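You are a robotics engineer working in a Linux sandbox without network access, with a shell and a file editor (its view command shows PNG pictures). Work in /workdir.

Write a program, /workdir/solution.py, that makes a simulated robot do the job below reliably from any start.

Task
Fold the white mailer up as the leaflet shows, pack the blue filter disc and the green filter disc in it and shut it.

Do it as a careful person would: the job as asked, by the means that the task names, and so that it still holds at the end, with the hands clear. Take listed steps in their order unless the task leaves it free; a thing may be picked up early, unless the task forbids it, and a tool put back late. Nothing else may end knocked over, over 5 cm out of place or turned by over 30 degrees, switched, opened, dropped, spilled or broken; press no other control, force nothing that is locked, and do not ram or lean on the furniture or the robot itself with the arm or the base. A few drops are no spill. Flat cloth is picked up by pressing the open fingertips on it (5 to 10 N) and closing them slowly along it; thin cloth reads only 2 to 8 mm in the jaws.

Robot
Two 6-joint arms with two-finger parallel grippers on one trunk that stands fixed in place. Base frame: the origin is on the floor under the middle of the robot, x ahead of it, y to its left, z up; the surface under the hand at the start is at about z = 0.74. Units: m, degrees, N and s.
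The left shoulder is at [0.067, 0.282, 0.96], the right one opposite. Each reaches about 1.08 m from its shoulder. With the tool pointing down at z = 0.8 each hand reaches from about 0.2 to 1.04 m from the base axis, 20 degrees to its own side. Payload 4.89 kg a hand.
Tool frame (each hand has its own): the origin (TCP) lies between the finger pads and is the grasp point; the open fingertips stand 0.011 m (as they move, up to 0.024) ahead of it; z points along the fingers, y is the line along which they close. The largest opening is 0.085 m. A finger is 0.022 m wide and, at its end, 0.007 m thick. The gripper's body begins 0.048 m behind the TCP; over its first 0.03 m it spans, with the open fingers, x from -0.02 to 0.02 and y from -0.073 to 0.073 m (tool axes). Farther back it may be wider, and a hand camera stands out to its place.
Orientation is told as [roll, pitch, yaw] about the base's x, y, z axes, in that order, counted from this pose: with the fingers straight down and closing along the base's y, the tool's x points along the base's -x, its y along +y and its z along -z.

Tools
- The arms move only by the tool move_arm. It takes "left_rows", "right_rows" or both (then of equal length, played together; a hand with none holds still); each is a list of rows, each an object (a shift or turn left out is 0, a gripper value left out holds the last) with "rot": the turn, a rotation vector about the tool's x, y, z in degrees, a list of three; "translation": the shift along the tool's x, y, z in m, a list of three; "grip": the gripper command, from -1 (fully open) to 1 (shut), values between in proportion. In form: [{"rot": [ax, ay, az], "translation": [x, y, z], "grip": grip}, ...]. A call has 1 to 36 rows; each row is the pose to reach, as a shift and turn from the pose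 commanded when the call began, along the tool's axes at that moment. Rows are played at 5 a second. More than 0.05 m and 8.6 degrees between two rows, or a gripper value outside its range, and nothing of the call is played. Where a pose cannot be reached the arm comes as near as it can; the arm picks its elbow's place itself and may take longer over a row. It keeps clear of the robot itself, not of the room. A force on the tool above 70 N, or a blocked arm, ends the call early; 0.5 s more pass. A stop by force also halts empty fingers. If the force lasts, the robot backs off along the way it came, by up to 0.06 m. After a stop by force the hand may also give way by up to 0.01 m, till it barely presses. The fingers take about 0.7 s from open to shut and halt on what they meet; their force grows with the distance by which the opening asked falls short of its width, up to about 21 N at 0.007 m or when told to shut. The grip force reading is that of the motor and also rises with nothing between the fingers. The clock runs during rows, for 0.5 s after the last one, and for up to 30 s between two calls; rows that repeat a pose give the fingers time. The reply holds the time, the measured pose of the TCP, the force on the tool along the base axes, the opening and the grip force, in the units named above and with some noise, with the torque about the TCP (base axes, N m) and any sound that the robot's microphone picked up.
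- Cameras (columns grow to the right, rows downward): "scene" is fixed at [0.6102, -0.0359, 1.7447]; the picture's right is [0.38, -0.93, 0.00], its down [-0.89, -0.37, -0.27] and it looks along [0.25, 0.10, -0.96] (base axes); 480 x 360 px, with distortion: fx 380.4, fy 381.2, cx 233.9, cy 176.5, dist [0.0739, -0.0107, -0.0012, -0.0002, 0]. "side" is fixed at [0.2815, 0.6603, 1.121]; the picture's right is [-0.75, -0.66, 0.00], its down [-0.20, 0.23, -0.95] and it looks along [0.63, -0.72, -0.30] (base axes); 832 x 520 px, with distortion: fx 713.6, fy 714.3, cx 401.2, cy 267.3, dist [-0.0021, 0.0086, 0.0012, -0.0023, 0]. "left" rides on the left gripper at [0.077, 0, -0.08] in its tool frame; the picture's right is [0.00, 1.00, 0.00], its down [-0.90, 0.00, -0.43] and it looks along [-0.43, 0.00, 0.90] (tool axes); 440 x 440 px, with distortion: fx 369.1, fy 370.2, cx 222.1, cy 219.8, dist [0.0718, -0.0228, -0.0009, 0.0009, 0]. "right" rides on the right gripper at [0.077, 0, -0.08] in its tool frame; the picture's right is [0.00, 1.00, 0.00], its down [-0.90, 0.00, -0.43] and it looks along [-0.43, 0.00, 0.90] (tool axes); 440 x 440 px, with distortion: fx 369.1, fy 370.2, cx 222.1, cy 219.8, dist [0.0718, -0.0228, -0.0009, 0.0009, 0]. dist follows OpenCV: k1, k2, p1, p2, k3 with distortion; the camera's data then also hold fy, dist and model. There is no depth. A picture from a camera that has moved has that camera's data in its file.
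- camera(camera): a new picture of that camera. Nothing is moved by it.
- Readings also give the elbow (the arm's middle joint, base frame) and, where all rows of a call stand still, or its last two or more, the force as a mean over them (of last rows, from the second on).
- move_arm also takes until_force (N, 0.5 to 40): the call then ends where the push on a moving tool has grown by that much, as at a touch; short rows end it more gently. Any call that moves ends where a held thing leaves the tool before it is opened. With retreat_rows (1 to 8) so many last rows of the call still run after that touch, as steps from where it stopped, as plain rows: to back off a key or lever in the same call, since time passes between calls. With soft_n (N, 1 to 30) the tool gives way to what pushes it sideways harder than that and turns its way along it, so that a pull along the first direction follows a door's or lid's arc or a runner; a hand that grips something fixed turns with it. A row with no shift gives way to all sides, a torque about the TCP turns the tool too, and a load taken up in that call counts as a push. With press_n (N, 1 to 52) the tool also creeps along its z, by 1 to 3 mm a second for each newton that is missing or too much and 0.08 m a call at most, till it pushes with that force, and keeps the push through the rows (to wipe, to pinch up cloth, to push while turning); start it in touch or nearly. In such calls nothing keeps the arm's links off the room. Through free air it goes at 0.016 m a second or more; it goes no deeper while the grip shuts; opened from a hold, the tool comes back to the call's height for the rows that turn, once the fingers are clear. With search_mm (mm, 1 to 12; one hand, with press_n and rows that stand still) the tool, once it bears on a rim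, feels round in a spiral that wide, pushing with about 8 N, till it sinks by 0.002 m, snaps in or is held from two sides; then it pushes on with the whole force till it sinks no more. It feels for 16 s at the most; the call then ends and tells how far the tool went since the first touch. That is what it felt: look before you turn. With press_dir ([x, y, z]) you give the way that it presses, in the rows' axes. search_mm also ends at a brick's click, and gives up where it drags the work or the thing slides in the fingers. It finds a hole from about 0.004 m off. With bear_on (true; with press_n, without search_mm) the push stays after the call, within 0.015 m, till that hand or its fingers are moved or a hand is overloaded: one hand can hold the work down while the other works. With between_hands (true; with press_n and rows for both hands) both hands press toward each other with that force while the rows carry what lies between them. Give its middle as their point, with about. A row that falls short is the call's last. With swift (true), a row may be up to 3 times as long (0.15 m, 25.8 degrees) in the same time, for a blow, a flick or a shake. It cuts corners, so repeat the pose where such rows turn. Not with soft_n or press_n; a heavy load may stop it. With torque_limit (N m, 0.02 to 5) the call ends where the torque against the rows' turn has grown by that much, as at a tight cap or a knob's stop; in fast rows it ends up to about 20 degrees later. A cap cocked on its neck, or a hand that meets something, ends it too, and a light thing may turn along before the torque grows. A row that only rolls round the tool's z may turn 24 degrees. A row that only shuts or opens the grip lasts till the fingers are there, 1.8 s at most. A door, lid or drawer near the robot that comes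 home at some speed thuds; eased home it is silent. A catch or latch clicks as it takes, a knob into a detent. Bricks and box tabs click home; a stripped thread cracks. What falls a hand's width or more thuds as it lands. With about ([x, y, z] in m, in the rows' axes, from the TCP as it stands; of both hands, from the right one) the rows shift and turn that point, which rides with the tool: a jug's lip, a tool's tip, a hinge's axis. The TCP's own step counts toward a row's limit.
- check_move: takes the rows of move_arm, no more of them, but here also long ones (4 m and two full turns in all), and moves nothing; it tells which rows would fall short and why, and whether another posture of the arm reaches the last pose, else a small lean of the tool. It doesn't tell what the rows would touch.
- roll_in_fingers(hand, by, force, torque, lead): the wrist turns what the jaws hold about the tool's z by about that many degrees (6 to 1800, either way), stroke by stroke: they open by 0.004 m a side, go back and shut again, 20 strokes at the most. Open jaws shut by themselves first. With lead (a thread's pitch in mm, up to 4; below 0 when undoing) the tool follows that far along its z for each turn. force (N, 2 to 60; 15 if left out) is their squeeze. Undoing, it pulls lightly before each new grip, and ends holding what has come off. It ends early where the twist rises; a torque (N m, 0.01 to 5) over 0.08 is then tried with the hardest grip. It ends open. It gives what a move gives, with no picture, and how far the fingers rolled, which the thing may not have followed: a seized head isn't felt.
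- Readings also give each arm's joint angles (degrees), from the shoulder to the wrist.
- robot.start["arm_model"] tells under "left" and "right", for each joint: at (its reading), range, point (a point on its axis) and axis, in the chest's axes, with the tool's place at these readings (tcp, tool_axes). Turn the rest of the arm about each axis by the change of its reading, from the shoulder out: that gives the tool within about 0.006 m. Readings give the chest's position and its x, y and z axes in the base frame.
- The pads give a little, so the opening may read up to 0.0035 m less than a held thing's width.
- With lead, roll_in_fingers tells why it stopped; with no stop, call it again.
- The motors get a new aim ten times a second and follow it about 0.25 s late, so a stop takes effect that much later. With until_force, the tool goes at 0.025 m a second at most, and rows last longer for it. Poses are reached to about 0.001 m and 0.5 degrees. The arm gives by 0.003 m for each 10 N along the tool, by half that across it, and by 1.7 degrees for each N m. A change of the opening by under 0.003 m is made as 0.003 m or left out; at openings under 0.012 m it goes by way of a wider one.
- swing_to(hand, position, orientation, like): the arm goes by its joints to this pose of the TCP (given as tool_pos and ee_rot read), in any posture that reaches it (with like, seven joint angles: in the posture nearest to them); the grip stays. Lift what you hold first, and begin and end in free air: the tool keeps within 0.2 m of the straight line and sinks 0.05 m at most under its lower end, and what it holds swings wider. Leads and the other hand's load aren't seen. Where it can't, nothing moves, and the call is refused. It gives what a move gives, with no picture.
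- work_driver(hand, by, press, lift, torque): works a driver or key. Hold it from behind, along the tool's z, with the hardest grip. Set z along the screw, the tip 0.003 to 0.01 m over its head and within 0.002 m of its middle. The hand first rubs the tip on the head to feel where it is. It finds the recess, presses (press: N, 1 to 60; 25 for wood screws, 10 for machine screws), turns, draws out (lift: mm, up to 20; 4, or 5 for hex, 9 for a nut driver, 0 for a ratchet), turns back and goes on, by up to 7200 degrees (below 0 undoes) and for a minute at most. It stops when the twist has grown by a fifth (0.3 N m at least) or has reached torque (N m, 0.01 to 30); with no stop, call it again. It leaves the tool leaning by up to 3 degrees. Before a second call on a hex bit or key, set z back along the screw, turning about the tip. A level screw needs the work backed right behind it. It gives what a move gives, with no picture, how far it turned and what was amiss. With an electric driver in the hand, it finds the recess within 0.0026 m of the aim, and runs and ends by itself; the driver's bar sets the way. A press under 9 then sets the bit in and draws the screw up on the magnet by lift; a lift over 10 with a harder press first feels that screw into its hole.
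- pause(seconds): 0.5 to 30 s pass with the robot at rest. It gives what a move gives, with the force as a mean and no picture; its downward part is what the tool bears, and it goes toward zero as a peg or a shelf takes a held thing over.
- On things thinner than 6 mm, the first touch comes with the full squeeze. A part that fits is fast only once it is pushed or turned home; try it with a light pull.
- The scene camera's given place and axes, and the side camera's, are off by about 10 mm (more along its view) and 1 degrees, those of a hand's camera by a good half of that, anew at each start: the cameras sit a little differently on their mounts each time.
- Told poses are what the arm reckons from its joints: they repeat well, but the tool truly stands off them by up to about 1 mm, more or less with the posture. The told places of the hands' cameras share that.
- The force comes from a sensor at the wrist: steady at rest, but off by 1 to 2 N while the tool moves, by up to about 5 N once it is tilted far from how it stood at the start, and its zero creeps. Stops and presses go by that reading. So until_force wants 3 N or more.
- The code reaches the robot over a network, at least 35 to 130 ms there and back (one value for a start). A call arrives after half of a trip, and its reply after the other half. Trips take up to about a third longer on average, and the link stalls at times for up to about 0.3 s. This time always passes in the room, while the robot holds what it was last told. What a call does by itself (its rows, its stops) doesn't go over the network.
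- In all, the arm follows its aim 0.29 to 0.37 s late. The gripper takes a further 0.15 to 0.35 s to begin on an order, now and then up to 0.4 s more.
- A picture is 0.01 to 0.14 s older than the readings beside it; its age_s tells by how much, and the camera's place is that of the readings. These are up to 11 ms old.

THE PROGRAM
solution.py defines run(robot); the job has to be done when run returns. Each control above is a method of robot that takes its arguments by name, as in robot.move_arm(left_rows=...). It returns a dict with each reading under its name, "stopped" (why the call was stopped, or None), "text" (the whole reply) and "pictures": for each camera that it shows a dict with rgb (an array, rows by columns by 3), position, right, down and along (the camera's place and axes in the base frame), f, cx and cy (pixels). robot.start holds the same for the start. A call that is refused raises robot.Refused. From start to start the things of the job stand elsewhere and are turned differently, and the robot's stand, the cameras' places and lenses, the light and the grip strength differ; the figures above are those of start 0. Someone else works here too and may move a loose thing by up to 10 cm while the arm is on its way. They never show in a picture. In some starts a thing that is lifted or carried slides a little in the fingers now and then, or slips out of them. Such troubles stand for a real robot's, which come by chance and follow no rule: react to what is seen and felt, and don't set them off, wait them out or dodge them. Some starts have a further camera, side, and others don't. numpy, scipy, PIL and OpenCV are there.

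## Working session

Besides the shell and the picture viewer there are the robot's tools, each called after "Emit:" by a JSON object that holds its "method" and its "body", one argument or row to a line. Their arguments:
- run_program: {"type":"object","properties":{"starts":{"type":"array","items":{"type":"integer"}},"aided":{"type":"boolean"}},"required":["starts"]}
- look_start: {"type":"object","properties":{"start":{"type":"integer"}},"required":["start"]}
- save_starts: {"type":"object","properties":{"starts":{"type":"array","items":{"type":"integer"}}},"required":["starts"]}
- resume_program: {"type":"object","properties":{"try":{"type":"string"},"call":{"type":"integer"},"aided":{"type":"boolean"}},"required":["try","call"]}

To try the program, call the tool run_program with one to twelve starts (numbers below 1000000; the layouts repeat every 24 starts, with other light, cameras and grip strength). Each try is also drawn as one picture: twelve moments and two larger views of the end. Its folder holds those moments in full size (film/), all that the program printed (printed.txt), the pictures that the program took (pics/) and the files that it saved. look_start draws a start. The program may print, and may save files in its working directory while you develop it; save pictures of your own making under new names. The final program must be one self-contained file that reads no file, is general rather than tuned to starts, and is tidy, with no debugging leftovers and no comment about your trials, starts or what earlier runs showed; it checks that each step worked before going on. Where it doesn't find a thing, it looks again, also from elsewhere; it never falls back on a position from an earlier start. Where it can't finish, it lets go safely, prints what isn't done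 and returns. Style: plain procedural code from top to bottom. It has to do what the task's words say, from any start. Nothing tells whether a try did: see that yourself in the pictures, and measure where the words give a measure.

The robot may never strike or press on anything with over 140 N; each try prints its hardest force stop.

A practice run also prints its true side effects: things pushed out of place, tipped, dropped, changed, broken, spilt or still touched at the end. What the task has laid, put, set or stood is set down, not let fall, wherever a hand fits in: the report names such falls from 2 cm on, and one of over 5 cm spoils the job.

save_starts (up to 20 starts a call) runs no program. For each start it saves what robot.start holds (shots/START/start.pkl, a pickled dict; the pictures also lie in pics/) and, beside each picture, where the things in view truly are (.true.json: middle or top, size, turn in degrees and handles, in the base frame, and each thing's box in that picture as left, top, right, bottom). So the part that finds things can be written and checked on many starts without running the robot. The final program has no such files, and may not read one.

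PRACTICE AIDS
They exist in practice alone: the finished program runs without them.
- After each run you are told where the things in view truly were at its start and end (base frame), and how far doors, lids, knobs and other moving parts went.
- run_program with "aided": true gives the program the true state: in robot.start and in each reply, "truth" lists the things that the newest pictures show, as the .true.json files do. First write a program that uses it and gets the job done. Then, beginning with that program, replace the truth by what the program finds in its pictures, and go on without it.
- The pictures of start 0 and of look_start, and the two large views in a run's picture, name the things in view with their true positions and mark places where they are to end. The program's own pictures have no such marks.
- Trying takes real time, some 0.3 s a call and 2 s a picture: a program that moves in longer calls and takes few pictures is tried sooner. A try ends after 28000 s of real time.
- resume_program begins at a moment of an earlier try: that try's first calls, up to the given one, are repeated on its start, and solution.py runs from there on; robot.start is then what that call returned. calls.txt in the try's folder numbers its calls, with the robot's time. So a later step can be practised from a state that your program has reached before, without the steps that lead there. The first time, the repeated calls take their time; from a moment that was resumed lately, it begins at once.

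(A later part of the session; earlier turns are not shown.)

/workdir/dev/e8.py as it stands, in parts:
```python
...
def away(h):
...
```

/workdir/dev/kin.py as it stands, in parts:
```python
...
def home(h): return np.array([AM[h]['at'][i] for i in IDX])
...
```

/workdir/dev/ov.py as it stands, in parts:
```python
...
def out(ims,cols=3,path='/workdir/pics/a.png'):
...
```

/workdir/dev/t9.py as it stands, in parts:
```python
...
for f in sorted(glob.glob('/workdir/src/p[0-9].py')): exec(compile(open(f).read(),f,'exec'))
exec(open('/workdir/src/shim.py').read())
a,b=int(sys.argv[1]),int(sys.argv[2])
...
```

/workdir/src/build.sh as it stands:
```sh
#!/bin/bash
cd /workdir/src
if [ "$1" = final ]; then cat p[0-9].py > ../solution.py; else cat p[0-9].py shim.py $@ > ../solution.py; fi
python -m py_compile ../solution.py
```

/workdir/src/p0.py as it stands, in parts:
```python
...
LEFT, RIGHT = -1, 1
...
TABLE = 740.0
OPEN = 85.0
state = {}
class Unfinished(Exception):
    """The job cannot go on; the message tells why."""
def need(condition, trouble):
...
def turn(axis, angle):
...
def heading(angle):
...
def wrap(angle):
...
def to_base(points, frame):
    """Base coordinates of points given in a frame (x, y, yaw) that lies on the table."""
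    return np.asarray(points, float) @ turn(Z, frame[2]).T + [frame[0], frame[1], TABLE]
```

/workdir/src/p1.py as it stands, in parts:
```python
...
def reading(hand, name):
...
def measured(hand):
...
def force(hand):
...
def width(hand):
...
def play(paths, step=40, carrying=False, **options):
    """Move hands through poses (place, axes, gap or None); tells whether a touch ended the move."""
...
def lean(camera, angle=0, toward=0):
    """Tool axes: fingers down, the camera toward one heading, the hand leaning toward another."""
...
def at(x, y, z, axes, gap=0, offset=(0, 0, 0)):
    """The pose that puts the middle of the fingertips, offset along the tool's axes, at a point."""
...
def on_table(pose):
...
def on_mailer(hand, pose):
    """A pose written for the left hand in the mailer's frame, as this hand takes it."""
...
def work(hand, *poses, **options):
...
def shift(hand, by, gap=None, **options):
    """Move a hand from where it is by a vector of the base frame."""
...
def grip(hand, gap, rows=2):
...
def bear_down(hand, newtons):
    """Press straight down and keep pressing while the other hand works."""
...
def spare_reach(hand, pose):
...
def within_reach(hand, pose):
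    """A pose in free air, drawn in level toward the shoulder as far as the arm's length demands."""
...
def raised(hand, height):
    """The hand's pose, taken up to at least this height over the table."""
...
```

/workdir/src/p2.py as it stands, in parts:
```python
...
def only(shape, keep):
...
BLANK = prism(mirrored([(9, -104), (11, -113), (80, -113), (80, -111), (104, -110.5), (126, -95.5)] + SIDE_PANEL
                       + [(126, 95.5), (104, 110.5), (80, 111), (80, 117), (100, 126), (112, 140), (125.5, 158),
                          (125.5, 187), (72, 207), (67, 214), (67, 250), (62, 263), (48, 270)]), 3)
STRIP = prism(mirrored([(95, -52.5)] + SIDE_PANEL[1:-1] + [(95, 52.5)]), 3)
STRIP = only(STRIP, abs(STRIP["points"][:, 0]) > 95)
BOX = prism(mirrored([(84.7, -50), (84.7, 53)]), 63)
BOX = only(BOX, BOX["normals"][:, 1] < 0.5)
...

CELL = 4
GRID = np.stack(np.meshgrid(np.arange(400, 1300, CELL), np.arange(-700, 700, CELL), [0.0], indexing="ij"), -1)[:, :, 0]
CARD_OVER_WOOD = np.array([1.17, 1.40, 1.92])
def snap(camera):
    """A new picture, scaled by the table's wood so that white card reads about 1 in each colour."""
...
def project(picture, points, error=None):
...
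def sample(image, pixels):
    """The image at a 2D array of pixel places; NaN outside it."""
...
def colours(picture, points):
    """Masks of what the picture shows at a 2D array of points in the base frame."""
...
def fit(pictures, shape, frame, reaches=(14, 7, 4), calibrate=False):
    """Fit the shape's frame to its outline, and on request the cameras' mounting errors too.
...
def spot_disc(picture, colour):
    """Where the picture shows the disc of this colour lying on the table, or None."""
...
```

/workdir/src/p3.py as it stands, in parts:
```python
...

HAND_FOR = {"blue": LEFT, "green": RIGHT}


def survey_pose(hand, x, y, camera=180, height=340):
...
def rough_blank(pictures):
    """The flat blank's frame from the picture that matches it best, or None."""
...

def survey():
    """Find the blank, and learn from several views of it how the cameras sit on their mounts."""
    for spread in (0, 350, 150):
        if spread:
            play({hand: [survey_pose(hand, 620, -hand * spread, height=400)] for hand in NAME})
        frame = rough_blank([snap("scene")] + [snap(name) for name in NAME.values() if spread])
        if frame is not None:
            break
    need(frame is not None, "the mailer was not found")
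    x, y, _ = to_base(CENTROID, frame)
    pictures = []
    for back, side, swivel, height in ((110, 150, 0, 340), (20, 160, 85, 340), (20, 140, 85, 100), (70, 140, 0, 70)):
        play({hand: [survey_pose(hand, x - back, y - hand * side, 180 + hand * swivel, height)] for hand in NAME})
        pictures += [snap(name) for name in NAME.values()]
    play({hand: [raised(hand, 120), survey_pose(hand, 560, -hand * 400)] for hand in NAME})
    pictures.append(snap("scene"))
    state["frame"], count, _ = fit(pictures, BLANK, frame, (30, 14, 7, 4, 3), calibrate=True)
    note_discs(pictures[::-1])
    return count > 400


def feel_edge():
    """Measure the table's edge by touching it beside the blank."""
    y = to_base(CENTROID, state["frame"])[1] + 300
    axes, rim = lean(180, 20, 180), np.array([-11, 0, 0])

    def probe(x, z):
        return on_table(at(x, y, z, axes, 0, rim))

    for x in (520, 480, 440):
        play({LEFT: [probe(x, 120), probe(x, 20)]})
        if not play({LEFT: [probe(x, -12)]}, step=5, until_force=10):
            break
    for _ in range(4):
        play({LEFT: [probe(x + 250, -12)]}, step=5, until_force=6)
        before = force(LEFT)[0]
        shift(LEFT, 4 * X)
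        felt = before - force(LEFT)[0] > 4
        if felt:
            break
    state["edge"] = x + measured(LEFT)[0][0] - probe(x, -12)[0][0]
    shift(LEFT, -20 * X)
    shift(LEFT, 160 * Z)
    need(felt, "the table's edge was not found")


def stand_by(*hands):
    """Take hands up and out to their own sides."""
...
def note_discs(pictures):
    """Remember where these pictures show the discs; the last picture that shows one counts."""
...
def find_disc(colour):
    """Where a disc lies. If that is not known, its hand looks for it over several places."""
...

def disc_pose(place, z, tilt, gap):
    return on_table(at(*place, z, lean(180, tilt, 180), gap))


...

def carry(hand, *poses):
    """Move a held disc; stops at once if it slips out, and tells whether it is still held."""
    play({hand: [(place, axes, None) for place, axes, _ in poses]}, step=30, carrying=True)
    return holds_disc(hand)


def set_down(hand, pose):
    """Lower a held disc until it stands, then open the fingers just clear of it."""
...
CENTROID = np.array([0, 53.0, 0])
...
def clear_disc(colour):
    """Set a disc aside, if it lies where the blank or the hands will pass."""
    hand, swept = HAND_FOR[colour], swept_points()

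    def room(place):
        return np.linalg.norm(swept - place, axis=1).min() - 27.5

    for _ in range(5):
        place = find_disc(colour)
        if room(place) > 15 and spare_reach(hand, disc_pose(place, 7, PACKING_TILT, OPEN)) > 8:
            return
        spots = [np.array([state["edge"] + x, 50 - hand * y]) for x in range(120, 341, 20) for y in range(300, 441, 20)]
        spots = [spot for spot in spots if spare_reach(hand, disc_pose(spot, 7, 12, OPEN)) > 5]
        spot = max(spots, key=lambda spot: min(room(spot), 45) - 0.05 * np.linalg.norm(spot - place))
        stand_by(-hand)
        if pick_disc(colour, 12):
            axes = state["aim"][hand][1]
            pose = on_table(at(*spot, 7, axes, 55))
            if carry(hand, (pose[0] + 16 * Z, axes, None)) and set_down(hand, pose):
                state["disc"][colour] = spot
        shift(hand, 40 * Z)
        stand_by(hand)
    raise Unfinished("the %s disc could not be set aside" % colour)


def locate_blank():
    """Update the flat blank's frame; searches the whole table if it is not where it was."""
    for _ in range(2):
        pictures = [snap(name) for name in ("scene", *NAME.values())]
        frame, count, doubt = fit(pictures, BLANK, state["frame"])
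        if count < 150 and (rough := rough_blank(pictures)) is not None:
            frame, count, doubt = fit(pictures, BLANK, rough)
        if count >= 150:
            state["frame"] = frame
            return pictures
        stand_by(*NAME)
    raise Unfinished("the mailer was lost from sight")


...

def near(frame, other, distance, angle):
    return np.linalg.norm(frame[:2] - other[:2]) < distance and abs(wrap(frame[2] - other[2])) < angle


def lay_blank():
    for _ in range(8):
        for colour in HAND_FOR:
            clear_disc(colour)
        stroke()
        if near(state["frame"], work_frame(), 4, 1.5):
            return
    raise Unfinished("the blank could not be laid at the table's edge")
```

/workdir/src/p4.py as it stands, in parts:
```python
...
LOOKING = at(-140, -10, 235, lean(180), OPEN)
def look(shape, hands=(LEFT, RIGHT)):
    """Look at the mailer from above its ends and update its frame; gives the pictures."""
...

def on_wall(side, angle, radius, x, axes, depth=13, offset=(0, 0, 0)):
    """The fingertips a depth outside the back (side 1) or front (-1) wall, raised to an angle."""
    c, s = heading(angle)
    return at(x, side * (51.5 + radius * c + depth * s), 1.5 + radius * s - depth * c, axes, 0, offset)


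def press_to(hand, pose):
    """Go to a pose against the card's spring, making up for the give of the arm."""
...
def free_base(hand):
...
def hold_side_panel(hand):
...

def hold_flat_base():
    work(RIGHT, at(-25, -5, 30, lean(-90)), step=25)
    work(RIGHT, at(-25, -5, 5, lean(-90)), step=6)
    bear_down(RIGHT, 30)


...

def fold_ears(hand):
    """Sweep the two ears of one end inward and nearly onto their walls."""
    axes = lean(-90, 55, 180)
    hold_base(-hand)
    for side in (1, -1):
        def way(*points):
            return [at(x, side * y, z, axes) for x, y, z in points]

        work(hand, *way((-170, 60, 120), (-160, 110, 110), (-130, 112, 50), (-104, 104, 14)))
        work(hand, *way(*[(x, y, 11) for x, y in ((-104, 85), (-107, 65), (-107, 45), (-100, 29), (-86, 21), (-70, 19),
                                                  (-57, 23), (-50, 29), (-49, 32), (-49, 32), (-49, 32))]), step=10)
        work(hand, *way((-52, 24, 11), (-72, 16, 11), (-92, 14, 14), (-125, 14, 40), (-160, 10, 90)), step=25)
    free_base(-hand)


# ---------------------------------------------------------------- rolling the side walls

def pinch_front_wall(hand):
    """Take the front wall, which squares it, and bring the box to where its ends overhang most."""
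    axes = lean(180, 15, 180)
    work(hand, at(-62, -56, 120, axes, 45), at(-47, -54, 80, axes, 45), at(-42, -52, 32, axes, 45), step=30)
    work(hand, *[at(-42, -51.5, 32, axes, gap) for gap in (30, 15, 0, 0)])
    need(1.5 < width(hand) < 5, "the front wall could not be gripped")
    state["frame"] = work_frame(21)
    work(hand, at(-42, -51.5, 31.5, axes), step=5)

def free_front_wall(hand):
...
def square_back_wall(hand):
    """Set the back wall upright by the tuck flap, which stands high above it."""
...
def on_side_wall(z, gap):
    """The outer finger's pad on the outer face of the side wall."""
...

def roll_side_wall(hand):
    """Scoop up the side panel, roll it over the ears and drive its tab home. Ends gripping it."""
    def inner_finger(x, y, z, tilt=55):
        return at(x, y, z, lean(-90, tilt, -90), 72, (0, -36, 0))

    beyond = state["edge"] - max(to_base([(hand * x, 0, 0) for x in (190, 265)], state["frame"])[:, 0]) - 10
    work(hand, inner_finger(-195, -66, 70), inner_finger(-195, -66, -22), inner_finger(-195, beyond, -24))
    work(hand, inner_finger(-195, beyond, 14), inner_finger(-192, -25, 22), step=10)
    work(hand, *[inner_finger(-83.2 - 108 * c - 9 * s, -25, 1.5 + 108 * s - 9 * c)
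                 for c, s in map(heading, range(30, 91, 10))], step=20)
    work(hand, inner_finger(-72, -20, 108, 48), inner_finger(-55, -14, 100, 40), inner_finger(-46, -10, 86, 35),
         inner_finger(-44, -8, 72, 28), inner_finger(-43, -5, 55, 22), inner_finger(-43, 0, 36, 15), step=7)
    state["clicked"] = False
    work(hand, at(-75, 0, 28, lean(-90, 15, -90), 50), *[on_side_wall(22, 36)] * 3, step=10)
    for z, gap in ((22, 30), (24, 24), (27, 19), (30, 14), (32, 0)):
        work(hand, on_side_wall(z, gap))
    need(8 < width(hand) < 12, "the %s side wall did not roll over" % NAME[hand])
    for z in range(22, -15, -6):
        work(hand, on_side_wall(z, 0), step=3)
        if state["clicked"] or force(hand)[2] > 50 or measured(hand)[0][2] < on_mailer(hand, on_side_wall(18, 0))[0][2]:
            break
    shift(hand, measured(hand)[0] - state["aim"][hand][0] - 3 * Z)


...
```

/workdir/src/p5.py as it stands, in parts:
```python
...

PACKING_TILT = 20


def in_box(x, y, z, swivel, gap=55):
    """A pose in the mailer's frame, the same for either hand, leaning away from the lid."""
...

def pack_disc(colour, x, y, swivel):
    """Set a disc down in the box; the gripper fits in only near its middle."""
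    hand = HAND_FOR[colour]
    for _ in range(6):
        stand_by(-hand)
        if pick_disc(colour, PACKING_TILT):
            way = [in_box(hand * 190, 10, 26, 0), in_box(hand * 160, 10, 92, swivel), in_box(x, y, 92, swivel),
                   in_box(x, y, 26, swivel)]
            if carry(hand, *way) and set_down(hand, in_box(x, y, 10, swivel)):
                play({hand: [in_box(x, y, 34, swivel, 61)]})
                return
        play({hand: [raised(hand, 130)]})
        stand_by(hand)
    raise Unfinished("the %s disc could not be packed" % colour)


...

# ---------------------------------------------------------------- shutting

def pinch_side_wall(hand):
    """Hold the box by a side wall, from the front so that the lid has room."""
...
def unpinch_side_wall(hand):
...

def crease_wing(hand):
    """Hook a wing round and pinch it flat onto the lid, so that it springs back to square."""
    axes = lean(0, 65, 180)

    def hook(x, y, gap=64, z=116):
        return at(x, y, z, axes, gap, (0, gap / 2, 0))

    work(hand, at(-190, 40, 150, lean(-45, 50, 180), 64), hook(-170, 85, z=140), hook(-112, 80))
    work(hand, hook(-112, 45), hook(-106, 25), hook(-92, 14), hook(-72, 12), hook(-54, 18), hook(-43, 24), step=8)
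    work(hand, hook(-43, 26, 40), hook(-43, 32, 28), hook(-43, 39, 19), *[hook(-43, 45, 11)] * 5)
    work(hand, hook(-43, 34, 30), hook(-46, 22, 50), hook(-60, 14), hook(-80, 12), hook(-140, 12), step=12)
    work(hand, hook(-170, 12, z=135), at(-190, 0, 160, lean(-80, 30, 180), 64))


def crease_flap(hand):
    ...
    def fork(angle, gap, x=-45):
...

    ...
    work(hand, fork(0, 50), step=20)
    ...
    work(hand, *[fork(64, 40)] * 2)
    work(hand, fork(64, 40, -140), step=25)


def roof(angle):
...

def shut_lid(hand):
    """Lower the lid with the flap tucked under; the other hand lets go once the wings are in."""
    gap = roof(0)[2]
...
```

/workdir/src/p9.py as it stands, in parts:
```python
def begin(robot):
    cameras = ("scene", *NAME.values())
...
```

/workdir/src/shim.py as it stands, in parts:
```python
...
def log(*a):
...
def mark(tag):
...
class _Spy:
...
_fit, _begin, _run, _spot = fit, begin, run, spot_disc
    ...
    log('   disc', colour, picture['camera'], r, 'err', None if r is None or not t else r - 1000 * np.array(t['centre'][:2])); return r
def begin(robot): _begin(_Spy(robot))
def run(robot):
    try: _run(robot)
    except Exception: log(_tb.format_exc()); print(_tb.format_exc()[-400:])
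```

```bash
cd /workdir; cp -r src /workdir/dev/src_033; grep -h "fit survey" runs/03[23]_*/log.txt | awk '{for(i=1;i<=NF;i++) if($i ~ /\]$/){print $(i+1); break}}' | sort -n | tr '\n' ' '
python - <<'E'
def sub(path, old, new):
    p=open(path).read(); assert p.count(old)==1, (path, old[:60], p.count(old)); open(path,'w').write(p.replace(old,new))
def cut(path, a, b, new):
    p=open(path).read(); i=p.index(a); j=p.index(b,i) if b else len(p); open(path,'w').write(p[:i]+new+p[j:])

# ---- p0
sub('src/p0.py','''    return np.asarray(points, float) @ turn(Z, frame[2]).T + [frame[0], frame[1], TABLE]
''','''    return np.asarray(points, float) @ turn(Z, frame[2]).T + [frame[0], frame[1], TABLE]


def near(frame, other, distance, angle):
    return np.linalg.norm(frame[:2] - other[:2]) < distance and abs(wrap(frame[2] - other[2])) < angle
''')
cut('src/p3.py','def near(','def lay_blank','')

# ---- p2
open('src/p2.py','a').write('''def spot_packed_disc(pictures, colour):
    """Where in the mailer's frame the pictures show this disc inside the box, or None."""
    plane = np.stack(np.meshgrid(np.arange(-75, 76), np.arange(-50, 51), [21.0], indexing="ij"), -1)[:, :, 0]
    mask = np.mean([colours(p, to_base(plane, state["frame"]))[colour] for p in pictures], 0)
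    radius = np.hypot(*np.mgrid[-33:34, -33:34])
    rim, ring = (radius > 23) & (radius < 27.5), (radius > 29) & (radius < 33)
    score = cv2.filter2D(mask, -1, rim / rim.sum() - ring / ring.sum(), borderType=cv2.BORDER_CONSTANT)
    return plane[np.unravel_index(score.argmax(), score.shape)][:2] if mask.sum() > 250 else None


def blank_edges(xs, ys):
    """The part of the blank's outline between two x and between two y."""
    points = BLANK["points"][:, :2]
    return only(BLANK, ((points > [min(xs), min(ys)]) & (points < [max(xs), max(ys)])).all(1))


# Each panel: the panel it hangs on, a point of their crease, the crease's direction, its cut edges.
PANELS = {"front wall": (None, -51.5 * Y, -X, blank_edges((-130, 130), (-53, -120))),
          "back wall": (None, 51.5 * Y, X, blank_edges((-130, 130), (53, 280))),
          "lid": ("back wall", 114.5 * Y, X, None),
          "tuck flap": ("lid", 214.1 * Y, X, blank_edges((-70, 70), (216, 280)))}
PANELS.update({NAME[side] + name: (parent, side * x * X, -side * Y, blank_edges((side * 82, side * 130), ys))
               for side in NAME for name, parent, x, ys in ((" front ear", "front wall", 80, (-53, -120)),
                                                            (" back ear", "back wall", 80, (53, 112)),
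                                                            (" wing", "lid", 72, (116, 210)))})


def folded(panel, points, angle, sway):
    """Base coordinates of a panel's points at an angle; what it hangs on is upright, but for a sway."""
    while panel:
        parent, crease, axis, _ = PANELS[panel]
        points = (points - crease) @ turn(axis, angle).T + crease
        panel, angle, sway = parent, sway + (0 if parent == "lid" else 90), 0
    return to_base(points + 1.5 * Z, state["frame"])


def edge_strength(picture, panel, angle, sway):
    """How clearly the picture shows edges where those of the panel would be."""
    edges = PANELS[panel][3]
    pairs = np.stack([edges["points"], edges["points"] + np.cross(Z, edges["normals"])])
    pixels, ahead = project(picture, folded(panel, pairs, angle, sway))
    across = (ahead - pixels) @ [[0, -1], [1, 0]]
    across /= np.linalg.norm(across, axis=1)[:, None] + 1e-9
    lines = np.log(sample(picture["rgb"], pixels[:, None] + np.arange(-3, 4)[:, None] * across[:, None]))
    return np.nan_to_num(np.minimum(abs(lines[:, 2:] - lines[:, :-2]).max((1, 2)), 0.4)).mean()


def bend(pictures, panel):
    """The angle at which the pictures show a panel folded."""
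    sways = range(-8, 9, 4) if PANELS[panel][0] else [0]
    return max(range(-45, 121, 3),
               key=lambda angle: max(sum(edge_strength(p, panel, angle, sway) for p in pictures) for sway in sways))


def lid_is_flush(pictures):
    """Each hand sees the dark slit along the lid's far side only once the lid is fully down."""
    shades = []
    for picture, side in zip(pictures, (RIGHT, LEFT)):
        strip = np.stack(np.meshgrid(side * np.arange(60, 82, 0.5), np.arange(-40, -5, 3), [65.0]), -1)[:, :, 0]
        lines = sample(picture["rgb"], project(picture, to_base(strip, state["frame"])))[..., 1]
        shades.append(np.median(lines.min(1) / np.minimum(lines[:, 0], lines[:, -1])))
    return np.mean(shades) < 0.8


''')

# ---- p3
cut('src/p3.py','def survey():','def feel_edge','''def survey():
    """Find the blank, and learn from several views of it how the cameras sit on their mounts."""
    for spread, enough in ((0, 1100), (350, 800), (150, 400)):
        state["mount"] = {camera: np.zeros(6) for camera in CAMERAS}
        if spread:
            play({hand: [survey_pose(hand, 620, -hand * spread, height=400)] for hand in NAME})
        frame = rough_blank([snap(camera) for camera in (CAMERAS if spread else ["scene"])])
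        if frame is None:
            continue
        x, y, _ = to_base(CENTROID, frame)
        pictures = []
        for back, side, swivel, height in SURVEY_VIEWS:
            play({hand: [survey_pose(hand, x - back, y - hand * side, 180 + hand * swivel, height)] for hand in NAME})
            pictures += [snap(name) for name in NAME.values()]
        play({hand: [raised(hand, 120), survey_pose(hand, 560, -hand * 400)] for hand in NAME})
        pictures.append(snap("scene"))
        state["frame"], count, _ = fit(pictures, BLANK, frame, (30, 14, 7, 4, 3), calibrate=True)
        if count > enough:
            note_discs(pictures[::-1])
            return
    raise Unfinished("the mailer was not found")


''')
sub('src/p3.py','HAND_FOR = {"blue": LEFT, "green": RIGHT}\n','''HAND_FOR = {"blue": LEFT, "green": RIGHT}
SURVEY_VIEWS = ((110, 150, 0, 340), (20, 160, 85, 340), (20, 140, 85, 100), (70, 140, 0, 70))
''')
sub('src/p2.py','CELL = 4\n','CAMERAS = ("scene", *NAME.values())\nCELL = 4\n')
sub('src/p3.py','pictures = [snap(name) for name in ("scene", *NAME.values())]','pictures = [snap(camera) for camera in CAMERAS]')
cut('src/p3.py','def disc_pose','def carry','''def disc_pose(place, z, tilt, gap, toward=180):
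    return on_table(at(*place, z, lean(toward, tilt, toward), gap))


def holds_disc(hand):
    return 48 < width(hand) < 59


def pick_disc(hand, colour, tilt, toward=180):
    """Take a disc by its rim, the hand leaning by at least tilt; gives up if it has been moved."""
    place = state["disc"].pop(colour)
    while spare_reach(hand, disc_pose(place, 7, tilt, OPEN, toward)) < 5 and tilt < 45:
        tilt += 3
    for height in (170, 55):
        above = place + (height - 7) * np.tan(np.radians(tilt)) * heading(toward)
        play({hand: [within_reach(hand, disc_pose(above, height, tilt, OPEN, toward))]})
        seen = spot_disc(snap(NAME[hand]), colour)
        if seen is None:
            return False
        if np.linalg.norm(seen - place) > 20:
            state["disc"][colour] = seen
            return False
        place = seen
    play({hand: [disc_pose(place, 26, tilt, OPEN, toward)]})
    if not play({hand: [disc_pose(place, 7, tilt, OPEN, toward)]}, step=5, until_force=10):
        play({hand: [(*disc_pose(place, 7, tilt, 55, toward)[:2], gap) for gap in (60, 0, 0)]})
    shift(hand, 16 * Z)
    return holds_disc(hand)


''')
sub('src/p3.py','if pick_disc(colour, 12):','if pick_disc(hand, colour, 12):')
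sub('src/p3.py','''        shift(hand, 40 * Z)
        stand_by(hand)''','''        withdraw(hand)
        stand_by(hand)''')
sub('src/p3.py','''    for _ in range(5):
        place = find_disc(colour)''','''    for _ in range(6):
        place = find_disc(colour)''')
open('src/p1.py','a').write('''def withdraw(hand, length=90):
    """Draw a hand back along its fingers."""
    shift(hand, -length * state["aim"][hand][1][:, 2], step=25)


''')

# ---- p4
cut('src/p4.py','def on_wall','def on_wall','''def fold(move, hand, least, *panels):
    """Repeat a folding move until its pictures show the panels standing at the least angle."""
    for _ in range(3):
        pictures = move(hand)
        if all(bend(pictures, panel) >= least for panel in panels):
            return
    raise Unfinished("the %s would not stay folded" % " or the ".join(panels))


''')
cut('src/p4.py','def hold_flat_base','def fold_ears','''def hold_flat_base(hand):
    work(hand, at(-25, -5, 30, lean(-90)), step=25)
    work(hand, at(-25, -5, 5, lean(-90)), step=6)
    bear_down(hand, 30)


def raise_back_wall(hand):
    """Tip the blank over the table's edge, put a finger under its lid and lift that."""
    upright, level = lean(-90), lean(-90, 70, 180)
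    lay_blank()
    play({-hand: [on_mailer(-hand, at(-25, -82, z, upright)) for z in (90, 10)],
          hand: [on_mailer(hand, at(x, 238, z, level)) for x, z in ((-120, 110), (-105, 45))]})
    work(-hand, at(-25, -80, -13, upright), step=6)
    work(hand, at(-45, 238, 42, level), step=20)
    work(-hand, at(-25, -82, 14, upright), step=5)
    work(-hand, at(-25, -70, 30, upright))
    hold_flat_base(-hand)
    work(hand, *[on_wall(1, angle, 187, -45, level) for angle in range(20, 91, 10)], step=35)
    work(hand, *[on_wall(1, angle, 187, -45, level) for angle in range(80, 29, -10)], at(-130, 200, 110, level),
         at(-150, 60, 170, lean(-90, 30, 180)))
    shift(-hand, 40 * Z, step=25)
    return look(STRIP)


def raise_front_wall(hand):
    """Lift the front wall from below, where it overhangs the table."""
    axes = lean(-110, 42, -110)
    need(to_base([-50, -80, 0], state["frame"])[0] < state["edge"] - 30, "the mailer has left the table's edge")
    work(-hand, at(-45, -15, 110, lean(-90)))
    hold_flat_base(-hand)
    work(hand, at(-110, -120, 110, axes), at(-50, -138, 30, axes), at(-50, -138, -15, axes), at(-50, -108, -28, axes))
    work(hand, *[on_wall(-1, angle, 46, -50, axes) for angle in range(0, 91, 10)], step=15)
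    work(hand, *[on_wall(-1, angle, 46, -50, axes) for angle in (70, 50, 35)], at(-70, -130, 60, axes),
         at(-110, -110, 130, axes), step=30)
    shift(-hand, 40 * Z, step=25)
    return look(STRIP)


def crease_back_wall(hand):
    """Fold the back wall over and press it down, so that it springs back to upright."""
    level, slanted, steep = lean(-90, 70, 180), lean(-120, 42, 150), lean(-120, 25, 150)
    hold_side_panel(-hand)
    work(hand, at(-160, 60, 170, lean(-90, 30, 180)), at(-140, 215, 120, level),
         on_wall(1, 22, 187, -110, level), on_wall(1, 22, 187, -45, level))
    work(hand, *[on_wall(1, angle, 187, -45, level) for angle in range(30, 131, 10)], step=35)
    work(hand, on_wall(1, 128, 150, -45, lean(-100, 60, 165)), on_wall(1, 126, 100, -45, slanted),
         on_wall(1, 124, 54, -30, slanted, 11), step=15)
    work(hand, *[at(-30, y, z, steep) for y, z in ((22, 47), (14, 42), (7, 35))], step=6)
    press_to(hand, at(-30, 2, 19, steep))
    work(hand, *[on_wall(1, angle, radius, x, slanted, 14) for angle, radius, x in
                 ((140, 48, -40), (115, 48, -50), (90, 50, -70), (70, 70, -110))],
         at(-170, 110, 110, slanted), at(-190, 60, 175, slanted), step=25)
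    shift(-hand, 40 * Z, step=25)
    return look(STRIP)


def crease_front_wall(hand):
    """Fold the front wall over and press it down, so that it springs back to upright."""
    axes, corner = lean(-90, 45, -90), np.array([11, 0, 0])
    hold_side_panel(-hand)
    work(hand, at(-90, -140, 110, axes), at(45, -130, 50, axes), on_wall(-1, 30, 54, 45, axes, 14))
    work(hand, *[on_wall(-1, angle, radius, 45, axes, depth) for angle, radius, depth in
                 ((50, 55, 14), (70, 55, 13), (90, 54, 12), (110, 53, 11), (122, 52, 10))], step=12)
    work(hand, *[on_wall(-1, angle, 51, 45, axes, 1.5, corner) for angle in (130, 140, 150)], step=8)
    press_to(hand, on_wall(-1, 164, 51, 45, axes, 1.5, corner))
    work(hand, *[on_wall(-1, angle, 46, 45, axes, 14) for angle in (140, 115, 90, 75)], at(-60, -120, 100, axes),
         step=25)
    shift(-hand, 40 * Z, step=25)
    return look(STRIP)


''')
sub('src/p4.py','''    free_base(-hand)

''','''    free_base(-hand)
    return look(STRIP)


def fold_walls():
    fold(raise_back_wall, LEFT, 18, "back wall")
    fold(raise_front_wall, LEFT, 24, "front wall")
    fold(crease_back_wall, LEFT, 75, "back wall")
    fold(crease_front_wall, LEFT, 75, "front wall")
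    for hand, name in NAME.items():
        fold(fold_ears, hand, 60, name + " front ear", name + " back ear")

''')
cut('src/p4.py','def roll_side_wall',None,'''def scoop_side_wall(hand):
    """Scoop up the side panel, roll it over the ears and pinch it there; tells whether it is gripped."""
    def inner_finger(x, y, z, tilt=55):
        return at(x, y, z, lean(-90, tilt, -90), 72, (0, -36, 0))

    beyond = state["edge"] - max(to_base([(hand * x, 0, 0) for x in (190, 265)], state["frame"])[:, 0]) - 10
    work(hand, inner_finger(-195, -66, 70), inner_finger(-195, -66, -22), inner_finger(-195, beyond, -24))
    work(hand, inner_finger(-195, beyond, 14), inner_finger(-192, -25, 22), step=10)
    work(hand, *[inner_finger(-83.2 - 108 * c - 9 * s, -25, 1.5 + 108 * s - 9 * c)
                 for c, s in map(heading, range(30, 91, 10))], step=20)
    work(hand, inner_finger(-72, -20, 108, 48), inner_finger(-55, -14, 100, 40), inner_finger(-46, -10, 86, 35),
         inner_finger(-44, -8, 72, 28), inner_finger(-43, -5, 55, 22), inner_finger(-43, 0, 36, 15), step=7)
    state["clicked"] = False
    work(hand, at(-75, 0, 28, lean(-90, 15, -90), 50), *[on_side_wall(22, 36)] * 3, step=10)
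    for z, gap in ((22, 30), (24, 24), (27, 19), (30, 14), (32, 0)):
        work(hand, on_side_wall(z, gap))
    return 8 < width(hand) < 12


def free_side_wall(hand):
    grip(hand, 36, 3)
    work(hand, at(-80, -12, 86, lean(-90, 15, -90), 36), step=20)


def roll_side_wall(hand):
    """Roll a side wall and drag it down onto its tab; keeps hold of it and tells whether it clicked."""
    if not scoop_side_wall(hand):
        free_side_wall(hand)
        work(hand, at(-170, -60, 150, lean(-90, 40, -90), 72))
        need(scoop_side_wall(hand), "the %s side wall did not roll over" % NAME[hand])
    lowest = on_mailer(hand, on_side_wall(18, 0))[0][2]
    for z in range(22, -15, -6):
        work(hand, on_side_wall(z, 0), step=3)
        if state["clicked"] or force(hand)[2] > 50 or measured(hand)[0][2] < lowest:
            break
    shift(hand, measured(hand)[0] - state["aim"][hand][0] - 3 * Z)
    return state["clicked"]


def seat_side_wall(hand, clicked):
    """Let go of a side wall and press on its top, so that its tab goes fully home."""
    axes = lean(-90, 15, -90)
    state["clicked"] = clicked
    free_side_wall(hand)
    for newtons in (40, 50):
        work(hand, *[at(-79, 10, 82, axes)] * 4, at(-79, 10, 73, axes))
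        bear_down(hand, newtons)
        shift(hand, 35 * Z, step=25)
        if state["clicked"]:
            break
    work(hand, at(-100, -20, 120, axes), LOOKING)
    need(state["clicked"], "the %s side wall did not click home" % NAME[hand])


def draw_box_in(hand):
    """With a side wall in the grip, bring the box wholly onto the table."""
    by = np.array([34, 50, 0])
    shift(hand, by + 2 * Z, step=10)
    state["frame"] = state["frame"] + by
    shift(hand, -3 * Z)


def roll_side_walls():
    pinch_front_wall(LEFT)
    square_back_wall(RIGHT)
    right_clicked = roll_side_wall(RIGHT)
    free_front_wall(LEFT)
    left_clicked = roll_side_wall(LEFT)
    seat_side_wall(RIGHT, right_clicked)
    draw_box_in(LEFT)
    seat_side_wall(LEFT, left_clicked)
    look(BOX)


''')

# ---- p5
cut('src/p5.py','def pack_disc','# ---------------------------------------------------------------- shutting','''def fetch_disc(colour):
    """Pick a disc up and take it clear of the lid's wing; gives the hand that holds it, or None."""
    x, y = (find_disc(colour) - state["frame"][:2]) @ turn(Z, state["frame"][2])[:2, :2]
    hand = LEFT if x < 0 else RIGHT
    outward = state["frame"][2] + 90 - 90 * hand
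    stand_by(-hand)
    if pick_disc(hand, colour, PACKING_TILT, outward if abs(x) < 215 and y < 180 else 180):
        look(BOX, [-hand])
        stand_by(-hand)
        place, axes = state["aim"][hand]
        aside = place + max(0, 230 - abs(x)) * np.array([*heading(outward), 0])
        if holds_disc(hand) and carry(hand, (aside, axes, None), in_box(hand * 215, 10, 26, 0)):
            return hand
    withdraw(hand)
    stand_by(hand)
    return None


def pack_disc(colour, x, y, swivel):
    """Set a disc down in the box, where the gripper fits only near the middle; gives the pictures."""
    for _ in range(8):
        hand = fetch_disc(colour)
        if hand:
            way = [in_box(hand * 160, 10, 92, swivel), in_box(x, y, 92, swivel), in_box(x, y, 26, swivel)]
            if carry(hand, *way):
                set_down(hand, in_box(x, y, 10, swivel))
                play({hand: [in_box(x, y, 24, swivel, 61)]})
            withdraw(hand, 80)
        pictures = look(BOX)
        if spot_packed_disc(pictures, colour) is not None:
            return pictures
        note_discs(pictures)
    raise Unfinished("the %s disc could not be packed" % colour)


def push_disc_aside(hand, x, y, farther):
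    """Slide a disc over toward the hand's own end of the box, but not under the wing or the flap."""
    axes = lean(-67, 24, -93)
    x, y = min(36 - abs(x), 33), np.clip(y + 21, 8, 25)
    work(hand, at(-60, -30, 130, axes), at(x, y - 30, 90, axes), at(x, y - 7, 30, axes), at(x, y, 12, axes), step=25)
    work(hand, at(-1 - farther, 8, 12, axes), step=5)
    work(hand, at(5, 11, 14, axes), at(5, -22, 100, axes), step=25)


def pack_first_disc(colour):
    """Pack a disc and move it to one end; gives the side of the box that it leaves free."""
    pictures = pack_disc(colour, -9, 4, 13)
    for farther in (0, 2, 4, 4):
        place = spot_packed_disc(pictures, colour)
        need(place is not None, "the %s disc is no longer in the box" % colour)
        side = LEFT if place[0] < 0 else RIGHT
        if np.linalg.norm(place - SECOND_PLACE * [-side, 1]) > 56.5:
            return -side
        push_disc_aside(side, *place, farther)
        pictures = look(BOX)
    raise Unfinished("there is no room for the second disc")


def pack_second_disc(colour, side):
    pictures = pack_disc(colour, *SECOND_PLACE * [side, 1], -30 * side)
    need(all(spot_packed_disc(pictures, colour) is not None for colour in HAND_FOR), "a disc has left the box")


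''')
sub('src/p5.py','PACKING_TILT = 20\n','PACKING_TILT = 20\nSECOND_PLACE = np.array([19, 15])\n')
sub('src/p5.py','def crease_wing(hand):','''def look_at_lid(hand):
    work(hand, at(-170, -40, 235, lean(-150, 35, -150), OPEN))
    return [snap(NAME[hand])]


def crease_wing(hand):''')
sub('src/p5.py','''at(-190, 0, 160, lean(-80, 30, 180), 64))
''','''at(-190, 0, 160, lean(-80, 30, 180), 64))
    return look_at_lid(hand)
''')
sub('src/p5.py','''    work(hand, fork(64, 40, -140), step=25)
''','''    work(hand, fork(64, 40, -140), step=25)
    return look_at_lid(hand)
''')
sub('src/p5.py','def shut_lid(hand):','def lower_lid(hand):')
open('src/p5.py','a').write('''def press_lid(hand):
    """Press gently on the front of a lid that stands a little ajar."""
    work(hand, at(-10, -35, 190, lean(180)), at(-10, -35, 120, lean(180)))
    work(hand, at(-10, -35, 64, lean(180)), step=5, until_force=8)
    withdraw(hand)


def shut_mailer():
    pinch_side_wall(LEFT)
    fold(crease_wing, RIGHT, 66, "right wing")
    unpinch_side_wall(LEFT)
    look(BOX)
    pinch_side_wall(RIGHT)
    fold(crease_flap, LEFT, 36, "tuck flap")
    fold(crease_wing, LEFT, 66, "left wing")
    lower_lid(LEFT)
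    if not lid_is_flush(look(BOX)):
        press_lid(LEFT)
        need(lid_is_flush(look(BOX)), "the lid does not lie flush")


''')
open('src/p9.py','w').write('''# ---------------------------------------------------------------- the job

def let_go(hand):
    """Set down what a hand carries, open it and take it up out of the way."""
    state["aim"][hand] = measured(hand)
    if holds_disc(hand) and reading(hand, "grasp_force") > 5:
        shift(hand, (TABLE + 15 - measured(hand)[0][2]) * Z, step=5, until_force=5)
    grip(hand, width(hand) + 10, 3)
    withdraw(hand, 60)
    play({hand: [raised(hand, 240)]})


def begin(robot):
    state.update(robot=robot, reply=robot.start, clicked=False, disc={},
                 white={camera: np.array([185.0, 178.0, 166.0]) for camera in CAMERAS})
    state["aim"] = {hand: measured(hand) for hand in NAME}


def run(robot):
    to_do = ["fold up the mailer", "pack the blue disc", "pack the green disc", "shut the mailer"]
    begin(robot)
    try:
        survey()
        feel_edge()
        fold_walls()
        roll_side_walls()
        to_do.pop(0)
        free_side = pack_first_disc("blue")
        to_do.pop(0)
        pack_second_disc("green", free_side)
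        to_do.pop(0)
        shut_mailer()
        to_do.pop(0)
        stand_by(*NAME)
        print("The mailer is folded, packed and shut.")
    except (Unfinished, robot.Refused) as trouble:
        print("Stopped: %s. Not done: %s." % (trouble, ", ".join(to_do) or "taking the hands away"))
        for hand in NAME:
            try:
                let_go(hand)
            except (Unfinished, robot.Refused):
                print("The %s hand could not be taken fully away." % NAME[hand])
''')
# ---- shim
p=open('src/shim.py').read()
p=p[:p.index('def begin(robot)')]+'''def begin(robot): _begin(_Spy(robot))
def _marked(name):
    f = globals()[name]
    def g(*a, **k):
        r = f(*a, **k); mark(name + ' ' + ' '.join(getattr(x, '__name__', str(x)) for x in a)); return r
    globals()[name] = g
for _n in ('fold', 'lay_blank', 'roll_side_walls', 'pack_first_disc', 'pack_second_disc', 'shut_mailer'): _marked(_n)
_bend, _flush, _packed, _need, _let = bend, lid_is_flush, spot_packed_disc, need, let_go
def bend(pictures, panel):
    angles = np.arange(-45, 121, 3); r = _bend(pictures, panel)
    s = np.array([max(np.mean([edge_strength(p, panel, a, w) for p in pictures]) for w in (range(-8, 9, 4) if PANELS[panel][0] else [0])) for a in angles]) * 250
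    far = np.where(abs(angles - r) > 25, s, 0)
    log('   bend', panel, r, '%.0f/%.0f@%d' % (s.max(), far.max(), angles[far.argmax()])); return r
def lid_is_flush(pictures):
    r = _flush(pictures); log('   flush', r); return r
def spot_packed_disc(pictures, colour):
    r = _packed(pictures, colour); log('   packed', colour, r); return r
def let_go(hand):
    if hand == LEFT: log(_tb.format_exc())
    _let(hand)
def run(robot):
    try: _run(robot)
    except Exception: log(_tb.format_exc()); print(_tb.format_exc()[-400:])
def resume(robot, path):
    begin(robot); aim = state['aim']; state.update(_pickle.load(open('/workdir/runs/' + path, 'rb'))); state['aim'] = aim
'''
open('src/shim.py','w').write(p)
E
cat dev/t9.py; src/build.sh; python -m pyflakes solution.py 2>/dev/null | head
```

```text
1427 1464 1468 1476 1477 1477 1480 1483 1497 1521 1536 1547 1553 1566 import sys,mujoco,pickle,os; from sim import Robot
import glob
for f in sorted(glob.glob('/workdir/src/p[0-9].py')): exec(compile(open(f).read(),f,'exec'))
exec(open('/workdir/src/shim.py').read())
a,b=int(sys.argv[1]),int(sys.argv[2])
def look(shape,hands=(LEFT,RIGHT)):
    play({hand:[on_mailer(hand,LOOKING)] for hand in hands}); state['frame']=_true_frame()
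def snap(c): return None
def spot_disc(p,c): return 1000*np.array(_T[c+' filter disc']['centre'][:2])
def find_disc(c): state['disc'][c]=spot_disc(0,c); return state['disc'][c]
if a==1:
    rb=Robot(mu_pad=.55,o=(.648,.07),discs=((.85,.43),(.85,-.3))); state['echo']=1; begin(rb); state['edge']=620; state['frame']=_true_frame(); look(0)
else:
    st,rb,T=pickle.load(open(f'/tmp/n{a}.pkl','rb')); state.update(st); state['robot']=_Spy(rb); _T.clear(); _T.update(T)
rb.view=eval(sys.argv[3]) if len(sys.argv)>3 else (-30,25); rb.frames=[]
try:
  for i in range(a,b):
    STEPS[i](); print('== done',i); F=rb.frames; rb.frames=[]; pickle.dump(({k:v for k,v in state.items() if k!='robot'},rb,dict(_T)),open(f'/tmp/n{i+1}.pkl','wb')); rb.frames=F
finally: rb.film(n=12)
```

```bash
cd /workdir; sed -i 's/need(all(spot_packed_disc(pictures, colour) is not None for colour in HAND_FOR), "a disc has left the box")/need(all(spot_packed_disc(pictures, each) is not None for each in HAND_FOR), "a disc has left the box")/' src/p5.py
cat > src/res.py <<'E'
def run(robot):
    resume(robot, '033_start129/state_190.pkl')
    try:
        s = pack_first_disc("blue"); pack_second_disc("green", s)
        for h in NAME: P = look_at_lid(h); bend(P, NAME[h] + ' wing'); bend(P, 'tuck flap'); work(h, LOOKING)
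        shut_mailer(); stand_by(*NAME)
    except Exception: log(_tb.format_exc()); print(_tb.format_exc()[-400:])
E
src/build.sh res.py
```

```text
(no output)
```

Emit:
{"method": "resume_program", "body": {
  "try": "033_start129",
  "call": 190,
  "aided": true
}}

```text
start 129: the program ran to its end; ended at 580 s after 115 calls; force stops 0; side effects: none; picture: runs/034_start129/film.png
truly, at the start (base frame, m): white mailer middle [0.783, 0.089, 0.741], turned -143.0 degrees; blue filter disc middle [0.91, 0.343, 0.749], turned -13.0 degrees; white mailer inside top [0.785, 0.086, 0.743], turned -143.0 degrees; green filter disc middle [0.813, -0.362, 0.749], turned -135.0 degrees; white mailer right inner wall middle [0.635, -0.02, 0.741], turned to -0.0 degrees (shut 90.0, open 0.0); white mailer right wall top middle [0.663, 0.0, 0.741], turned to -0.0 degrees (shut 90.0, open 0.0); white mailer right lid wing middle [0.805, -0.099, 0.741], turned to 0.0 degrees (shut 90.0, open 0.0); white mailer right back ear middle [0.749, -0.037, 0.741], turned to 0.0 degrees (shut 90.0, open 0.0); white mailer front wall middle [0.734, 0.156, 0.741], turned to 0.0 degrees (shut 90.0, open 0.0); white mailer right outer wall middle [0.691, 0.021, 0.741], turned to -0.0 degrees (shut 90.0, open 0.0); white mailer right front ear middle [0.652, 0.094, 0.741], turned to -0.0 degrees (shut 90.0, open 0.0); white mailer left front ear middle [0.817, 0.216, 0.741], turned to -0.0 degrees (shut 90.0, open 0.0)
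truly, at the end (base frame, m): white mailer middle [0.618, 0.12, 0.741], turned -90.0 degrees; blue filter disc middle [0.612, 0.16, 0.752], turned -18.0 degrees; white mailer inside top [0.622, 0.12, 0.743], turned -90.0 degrees; green filter disc middle [0.633, 0.099, 0.752], turned -163.0 degrees; white mailer left wall top middle [0.617, 0.2, 0.804], turned to 92.9 degrees (shut 90.0, open 0.0); white mailer left outer wall middle [0.617, 0.203, 0.773], turned to 89.6 degrees (shut 90.0, open 0.0); white mailer left front ear middle [0.588, 0.2, 0.772], turned to 89.4 degrees (shut 90.0, open 0.0); white mailer left lid wing middle [0.619, 0.191, 0.779], turned to 91.3 degrees (shut 90.0, open 0.0); white mailer left inner wall middle [0.617, 0.196, 0.774], turned to 86.4 degrees (shut 90.0, open 0.0); white mailer left back ear middle [0.645, 0.2, 0.771], turned to 89.5 degrees (shut 90.0, open 0.0); white mailer lid middle [0.618, 0.12, 0.802], turned to 91.5 degrees (shut 90.0, open 0.0); white mailer front wall middle [0.566, 0.119, 0.773], turned to 89.2 degrees (shut 90.0, open 0.0); white mailer tuck flap middle [0.569, 0.119, 0.772], turned to 88.1 degrees (shut 90.0, open 0.0); white mailer back wall middle [0.668, 0.12, 0.773], turned to 91.2 degrees (shut 90.0, open 0.0); white mailer right wall top middle [0.618, 0.039, 0.804], turned to 92.7 degrees (shut 90.0, open 0.0); white mailer right outer wall middle [0.618, 0.036, 0.773], turned to 89.6 degrees (shut 90.0, open 0.0)
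truly, parts that move: white mailer right inner wall turns from 90 (shut) to 0 (open) degrees: -0 at the start, -0 to 110.2 on the way, 86.7 at the end; white mailer right wall top turns from 90 (shut) to 0 (open) degrees: -0 at the start, -1.1 to 94.3 on the way, 92.7 at the end; white mailer right lid wing turns from 90 (shut) to 0 (open) degrees: 0 at the start, 0 to 169.8 on the way, 90.6 at the end; white mailer right back ear turns from 90 (shut) to 0 (open) degrees: 0 at the start, -72.2 to 162.3 on the way, 89.5 at the end; white mailer front wall turns from 90 (shut) to 0 (open) degrees: 0 at the start, -0.8 to 158.9 on the way, 89.2 at the end; white mailer right outer wall turns from 90 (shut) to 0 (open) degrees: -0 at the start, -0.7 to 90.4 on the way, 89.6 at the end; white mailer right front ear turns from 90 (shut) to 0 (open) degrees: -0 at the start, -55.4 to 164 on the way, 89.4 at the end; white mailer left front ear turns from 90 (shut) to 0 (open) degrees: -0 at the start, -55.4 to 164.6 on the way, 89.4 at the end
```

```bash
cd /workdir; grep -E "bend|packed|flush|^==|push_disc|look_at_lid|fit" runs/034_start129/log.txt | cut -c1-170; cat > /tmp/v.py <<'E'
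exec(open('/workdir/dev/ov.py').read())
import os
run='034_start129'
L=sorted(f[:-4] for f in os.listdir(f'/workdir/runs/{run}/pics') if f.endswith('.png'))
print(L[-12:])
L=L[-9:]
out([cv2.imread(f'/workdir/runs/{run}/pics/{L[i]}.png') for i in (0,1,2,5,6)],3)
E
python /tmp/v.py
```

```text
   fit look:739 [625.7 120.1 -90.2] 74 0.40 err 0.4 0.1 -0.13 0.0s
   fit look:739 [625.5 119.6 -89.9] 125 0.28 err 0.1 -0.4 0.10 0.0s
   packed blue [-10.   3.]
   packed blue [-10.   3.]
25 push_disc_aside:1049 t396 L[26 24 11] F[-1 -1 0] w0.0 |  blue:-11,3,12 t0  
26 push_disc_aside:1050 t399 L[-1 8 13] F[-1 0 -0] w0.0 |  blue:-37,-5,12 t0  
27 push_disc_aside:1051 t400 L[5 -22 100] F[-1 1 -1] w0.0 |   
   fit look:739 [625.2 119.2 -90. ] 125 0.35 err -0.2 -0.8 0.02 0.0s
   packed blue [-37.  -6.]
== pack_first_disc blue [625.2 119.2 -90. ] edge 570.4192456534588 off -0.8 0.2 -0.0 t0 LFE=90 LIW=85 LOW=90 LWT=95 RFE=90 RIW=85 ROW=90 RWT=94 blue:-38,-5,12 t0 green:81
   fit look:739 [625.3 118.3 -89.7] 70 0.48 err -0.2 -1.7 0.55 0.0s
   fit look:739 [625.1 119.5 -90. ] 117 0.37 err -0.2 -0.5 0.02 0.0s
   packed green [22. 14.]
   packed blue [-37.  -6.]
   packed green [22. 14.]
== pack_second_disc green 1 [625.1 119.5 -90. ] edge 570.4192456534588 off -0.5 0.2 -0.0 t0 LFE=90 LIW=85 LOW=90 LWT=95 RFE=90 RIW=85 ROW=90 RWT=94 blue:-38,-5,12 t0 gree
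56 look_at_lid:1103 t449 L[-170 -40 236] F[-1 -0 0] w85.2 |   
   bend left wing 6 69/45@72
   bend tuck flap 0 47/37@-30
59 look_at_lid:1103 t453 R[170 -40 235] F[-0 1 -1] w85.2 |   
   bend right wing -3 74/48@69
   bend tuck flap 0 50/38@-33
71 look_at_lid:1103 t484 R[169 -41 234] F[-1 0 -1] w85.2 |   
   bend right wing 90 95/48@39
== fold crease_wing 1 66 right wing [625.1 119.5 -90. ] edge 570.4192456534588 off 0.8 0.2 -0.5 t0 BW=90 FW=90 LBE=90 LFE=90 LIW=86 LOW=90 LWT=94 RFE=90 RIW=85 RWT=94 blu
   fit look:739 [624.8 118.7 -89.6] 116 0.34 err -0.2 0.3 0.43 0.0s
91 look_at_lid:1103 t524 L[-170 -40 235] F[-1 0 0] w84.8 |   
   bend tuck flap 54 99/49@114
== fold crease_flap -1 36 tuck flap [624.8 118.7 -89.6] edge 570.4192456534588 off -0.6 -0.5 0.1 t0 BW=90 FW=90 LIW=86 LWT=93 RBE=90 RFE=90 RIW=86 RLW=91 ROW=90 RWT=94 TF
98 look_at_lid:1103 t545 L[-170 -40 235] F[-1 -1 -1] w85.2 |   
   bend left wing 93 97/64@120
== fold crease_wing -1 66 left wing [624.8 118.7 -89.6] edge 570.4192456534588 off -1.4 -1.2 0.6 t0 BW=89 FW=90 LIW=86 LWT=93 RBE=90 RFE=90 RIW=86 RLW=91 ROW=90 RWT=94 TF
   fit look:739 [617.  119.2 -89.3] 145 0.34 err -0.6 -0.4 0.68 0.0s
   flush True
== shut_mailer  [617.  119.2 -89.3] edge 570.4192456534588 off -0.4 0.6 -0.7 t0 LBE=90 LFE=89 LIW=86 LLW=91 LOW=90 LWT=93 RBE=90 RFE=89 RIW=87 RLW=91 ROW=90 RWT=93 blue:-
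['273_left', '285_left', '286_right', '289_left', '292_right', '306_right', '311_left', '312_right', '327_left', '335_left', '349_left', '350_right']
```

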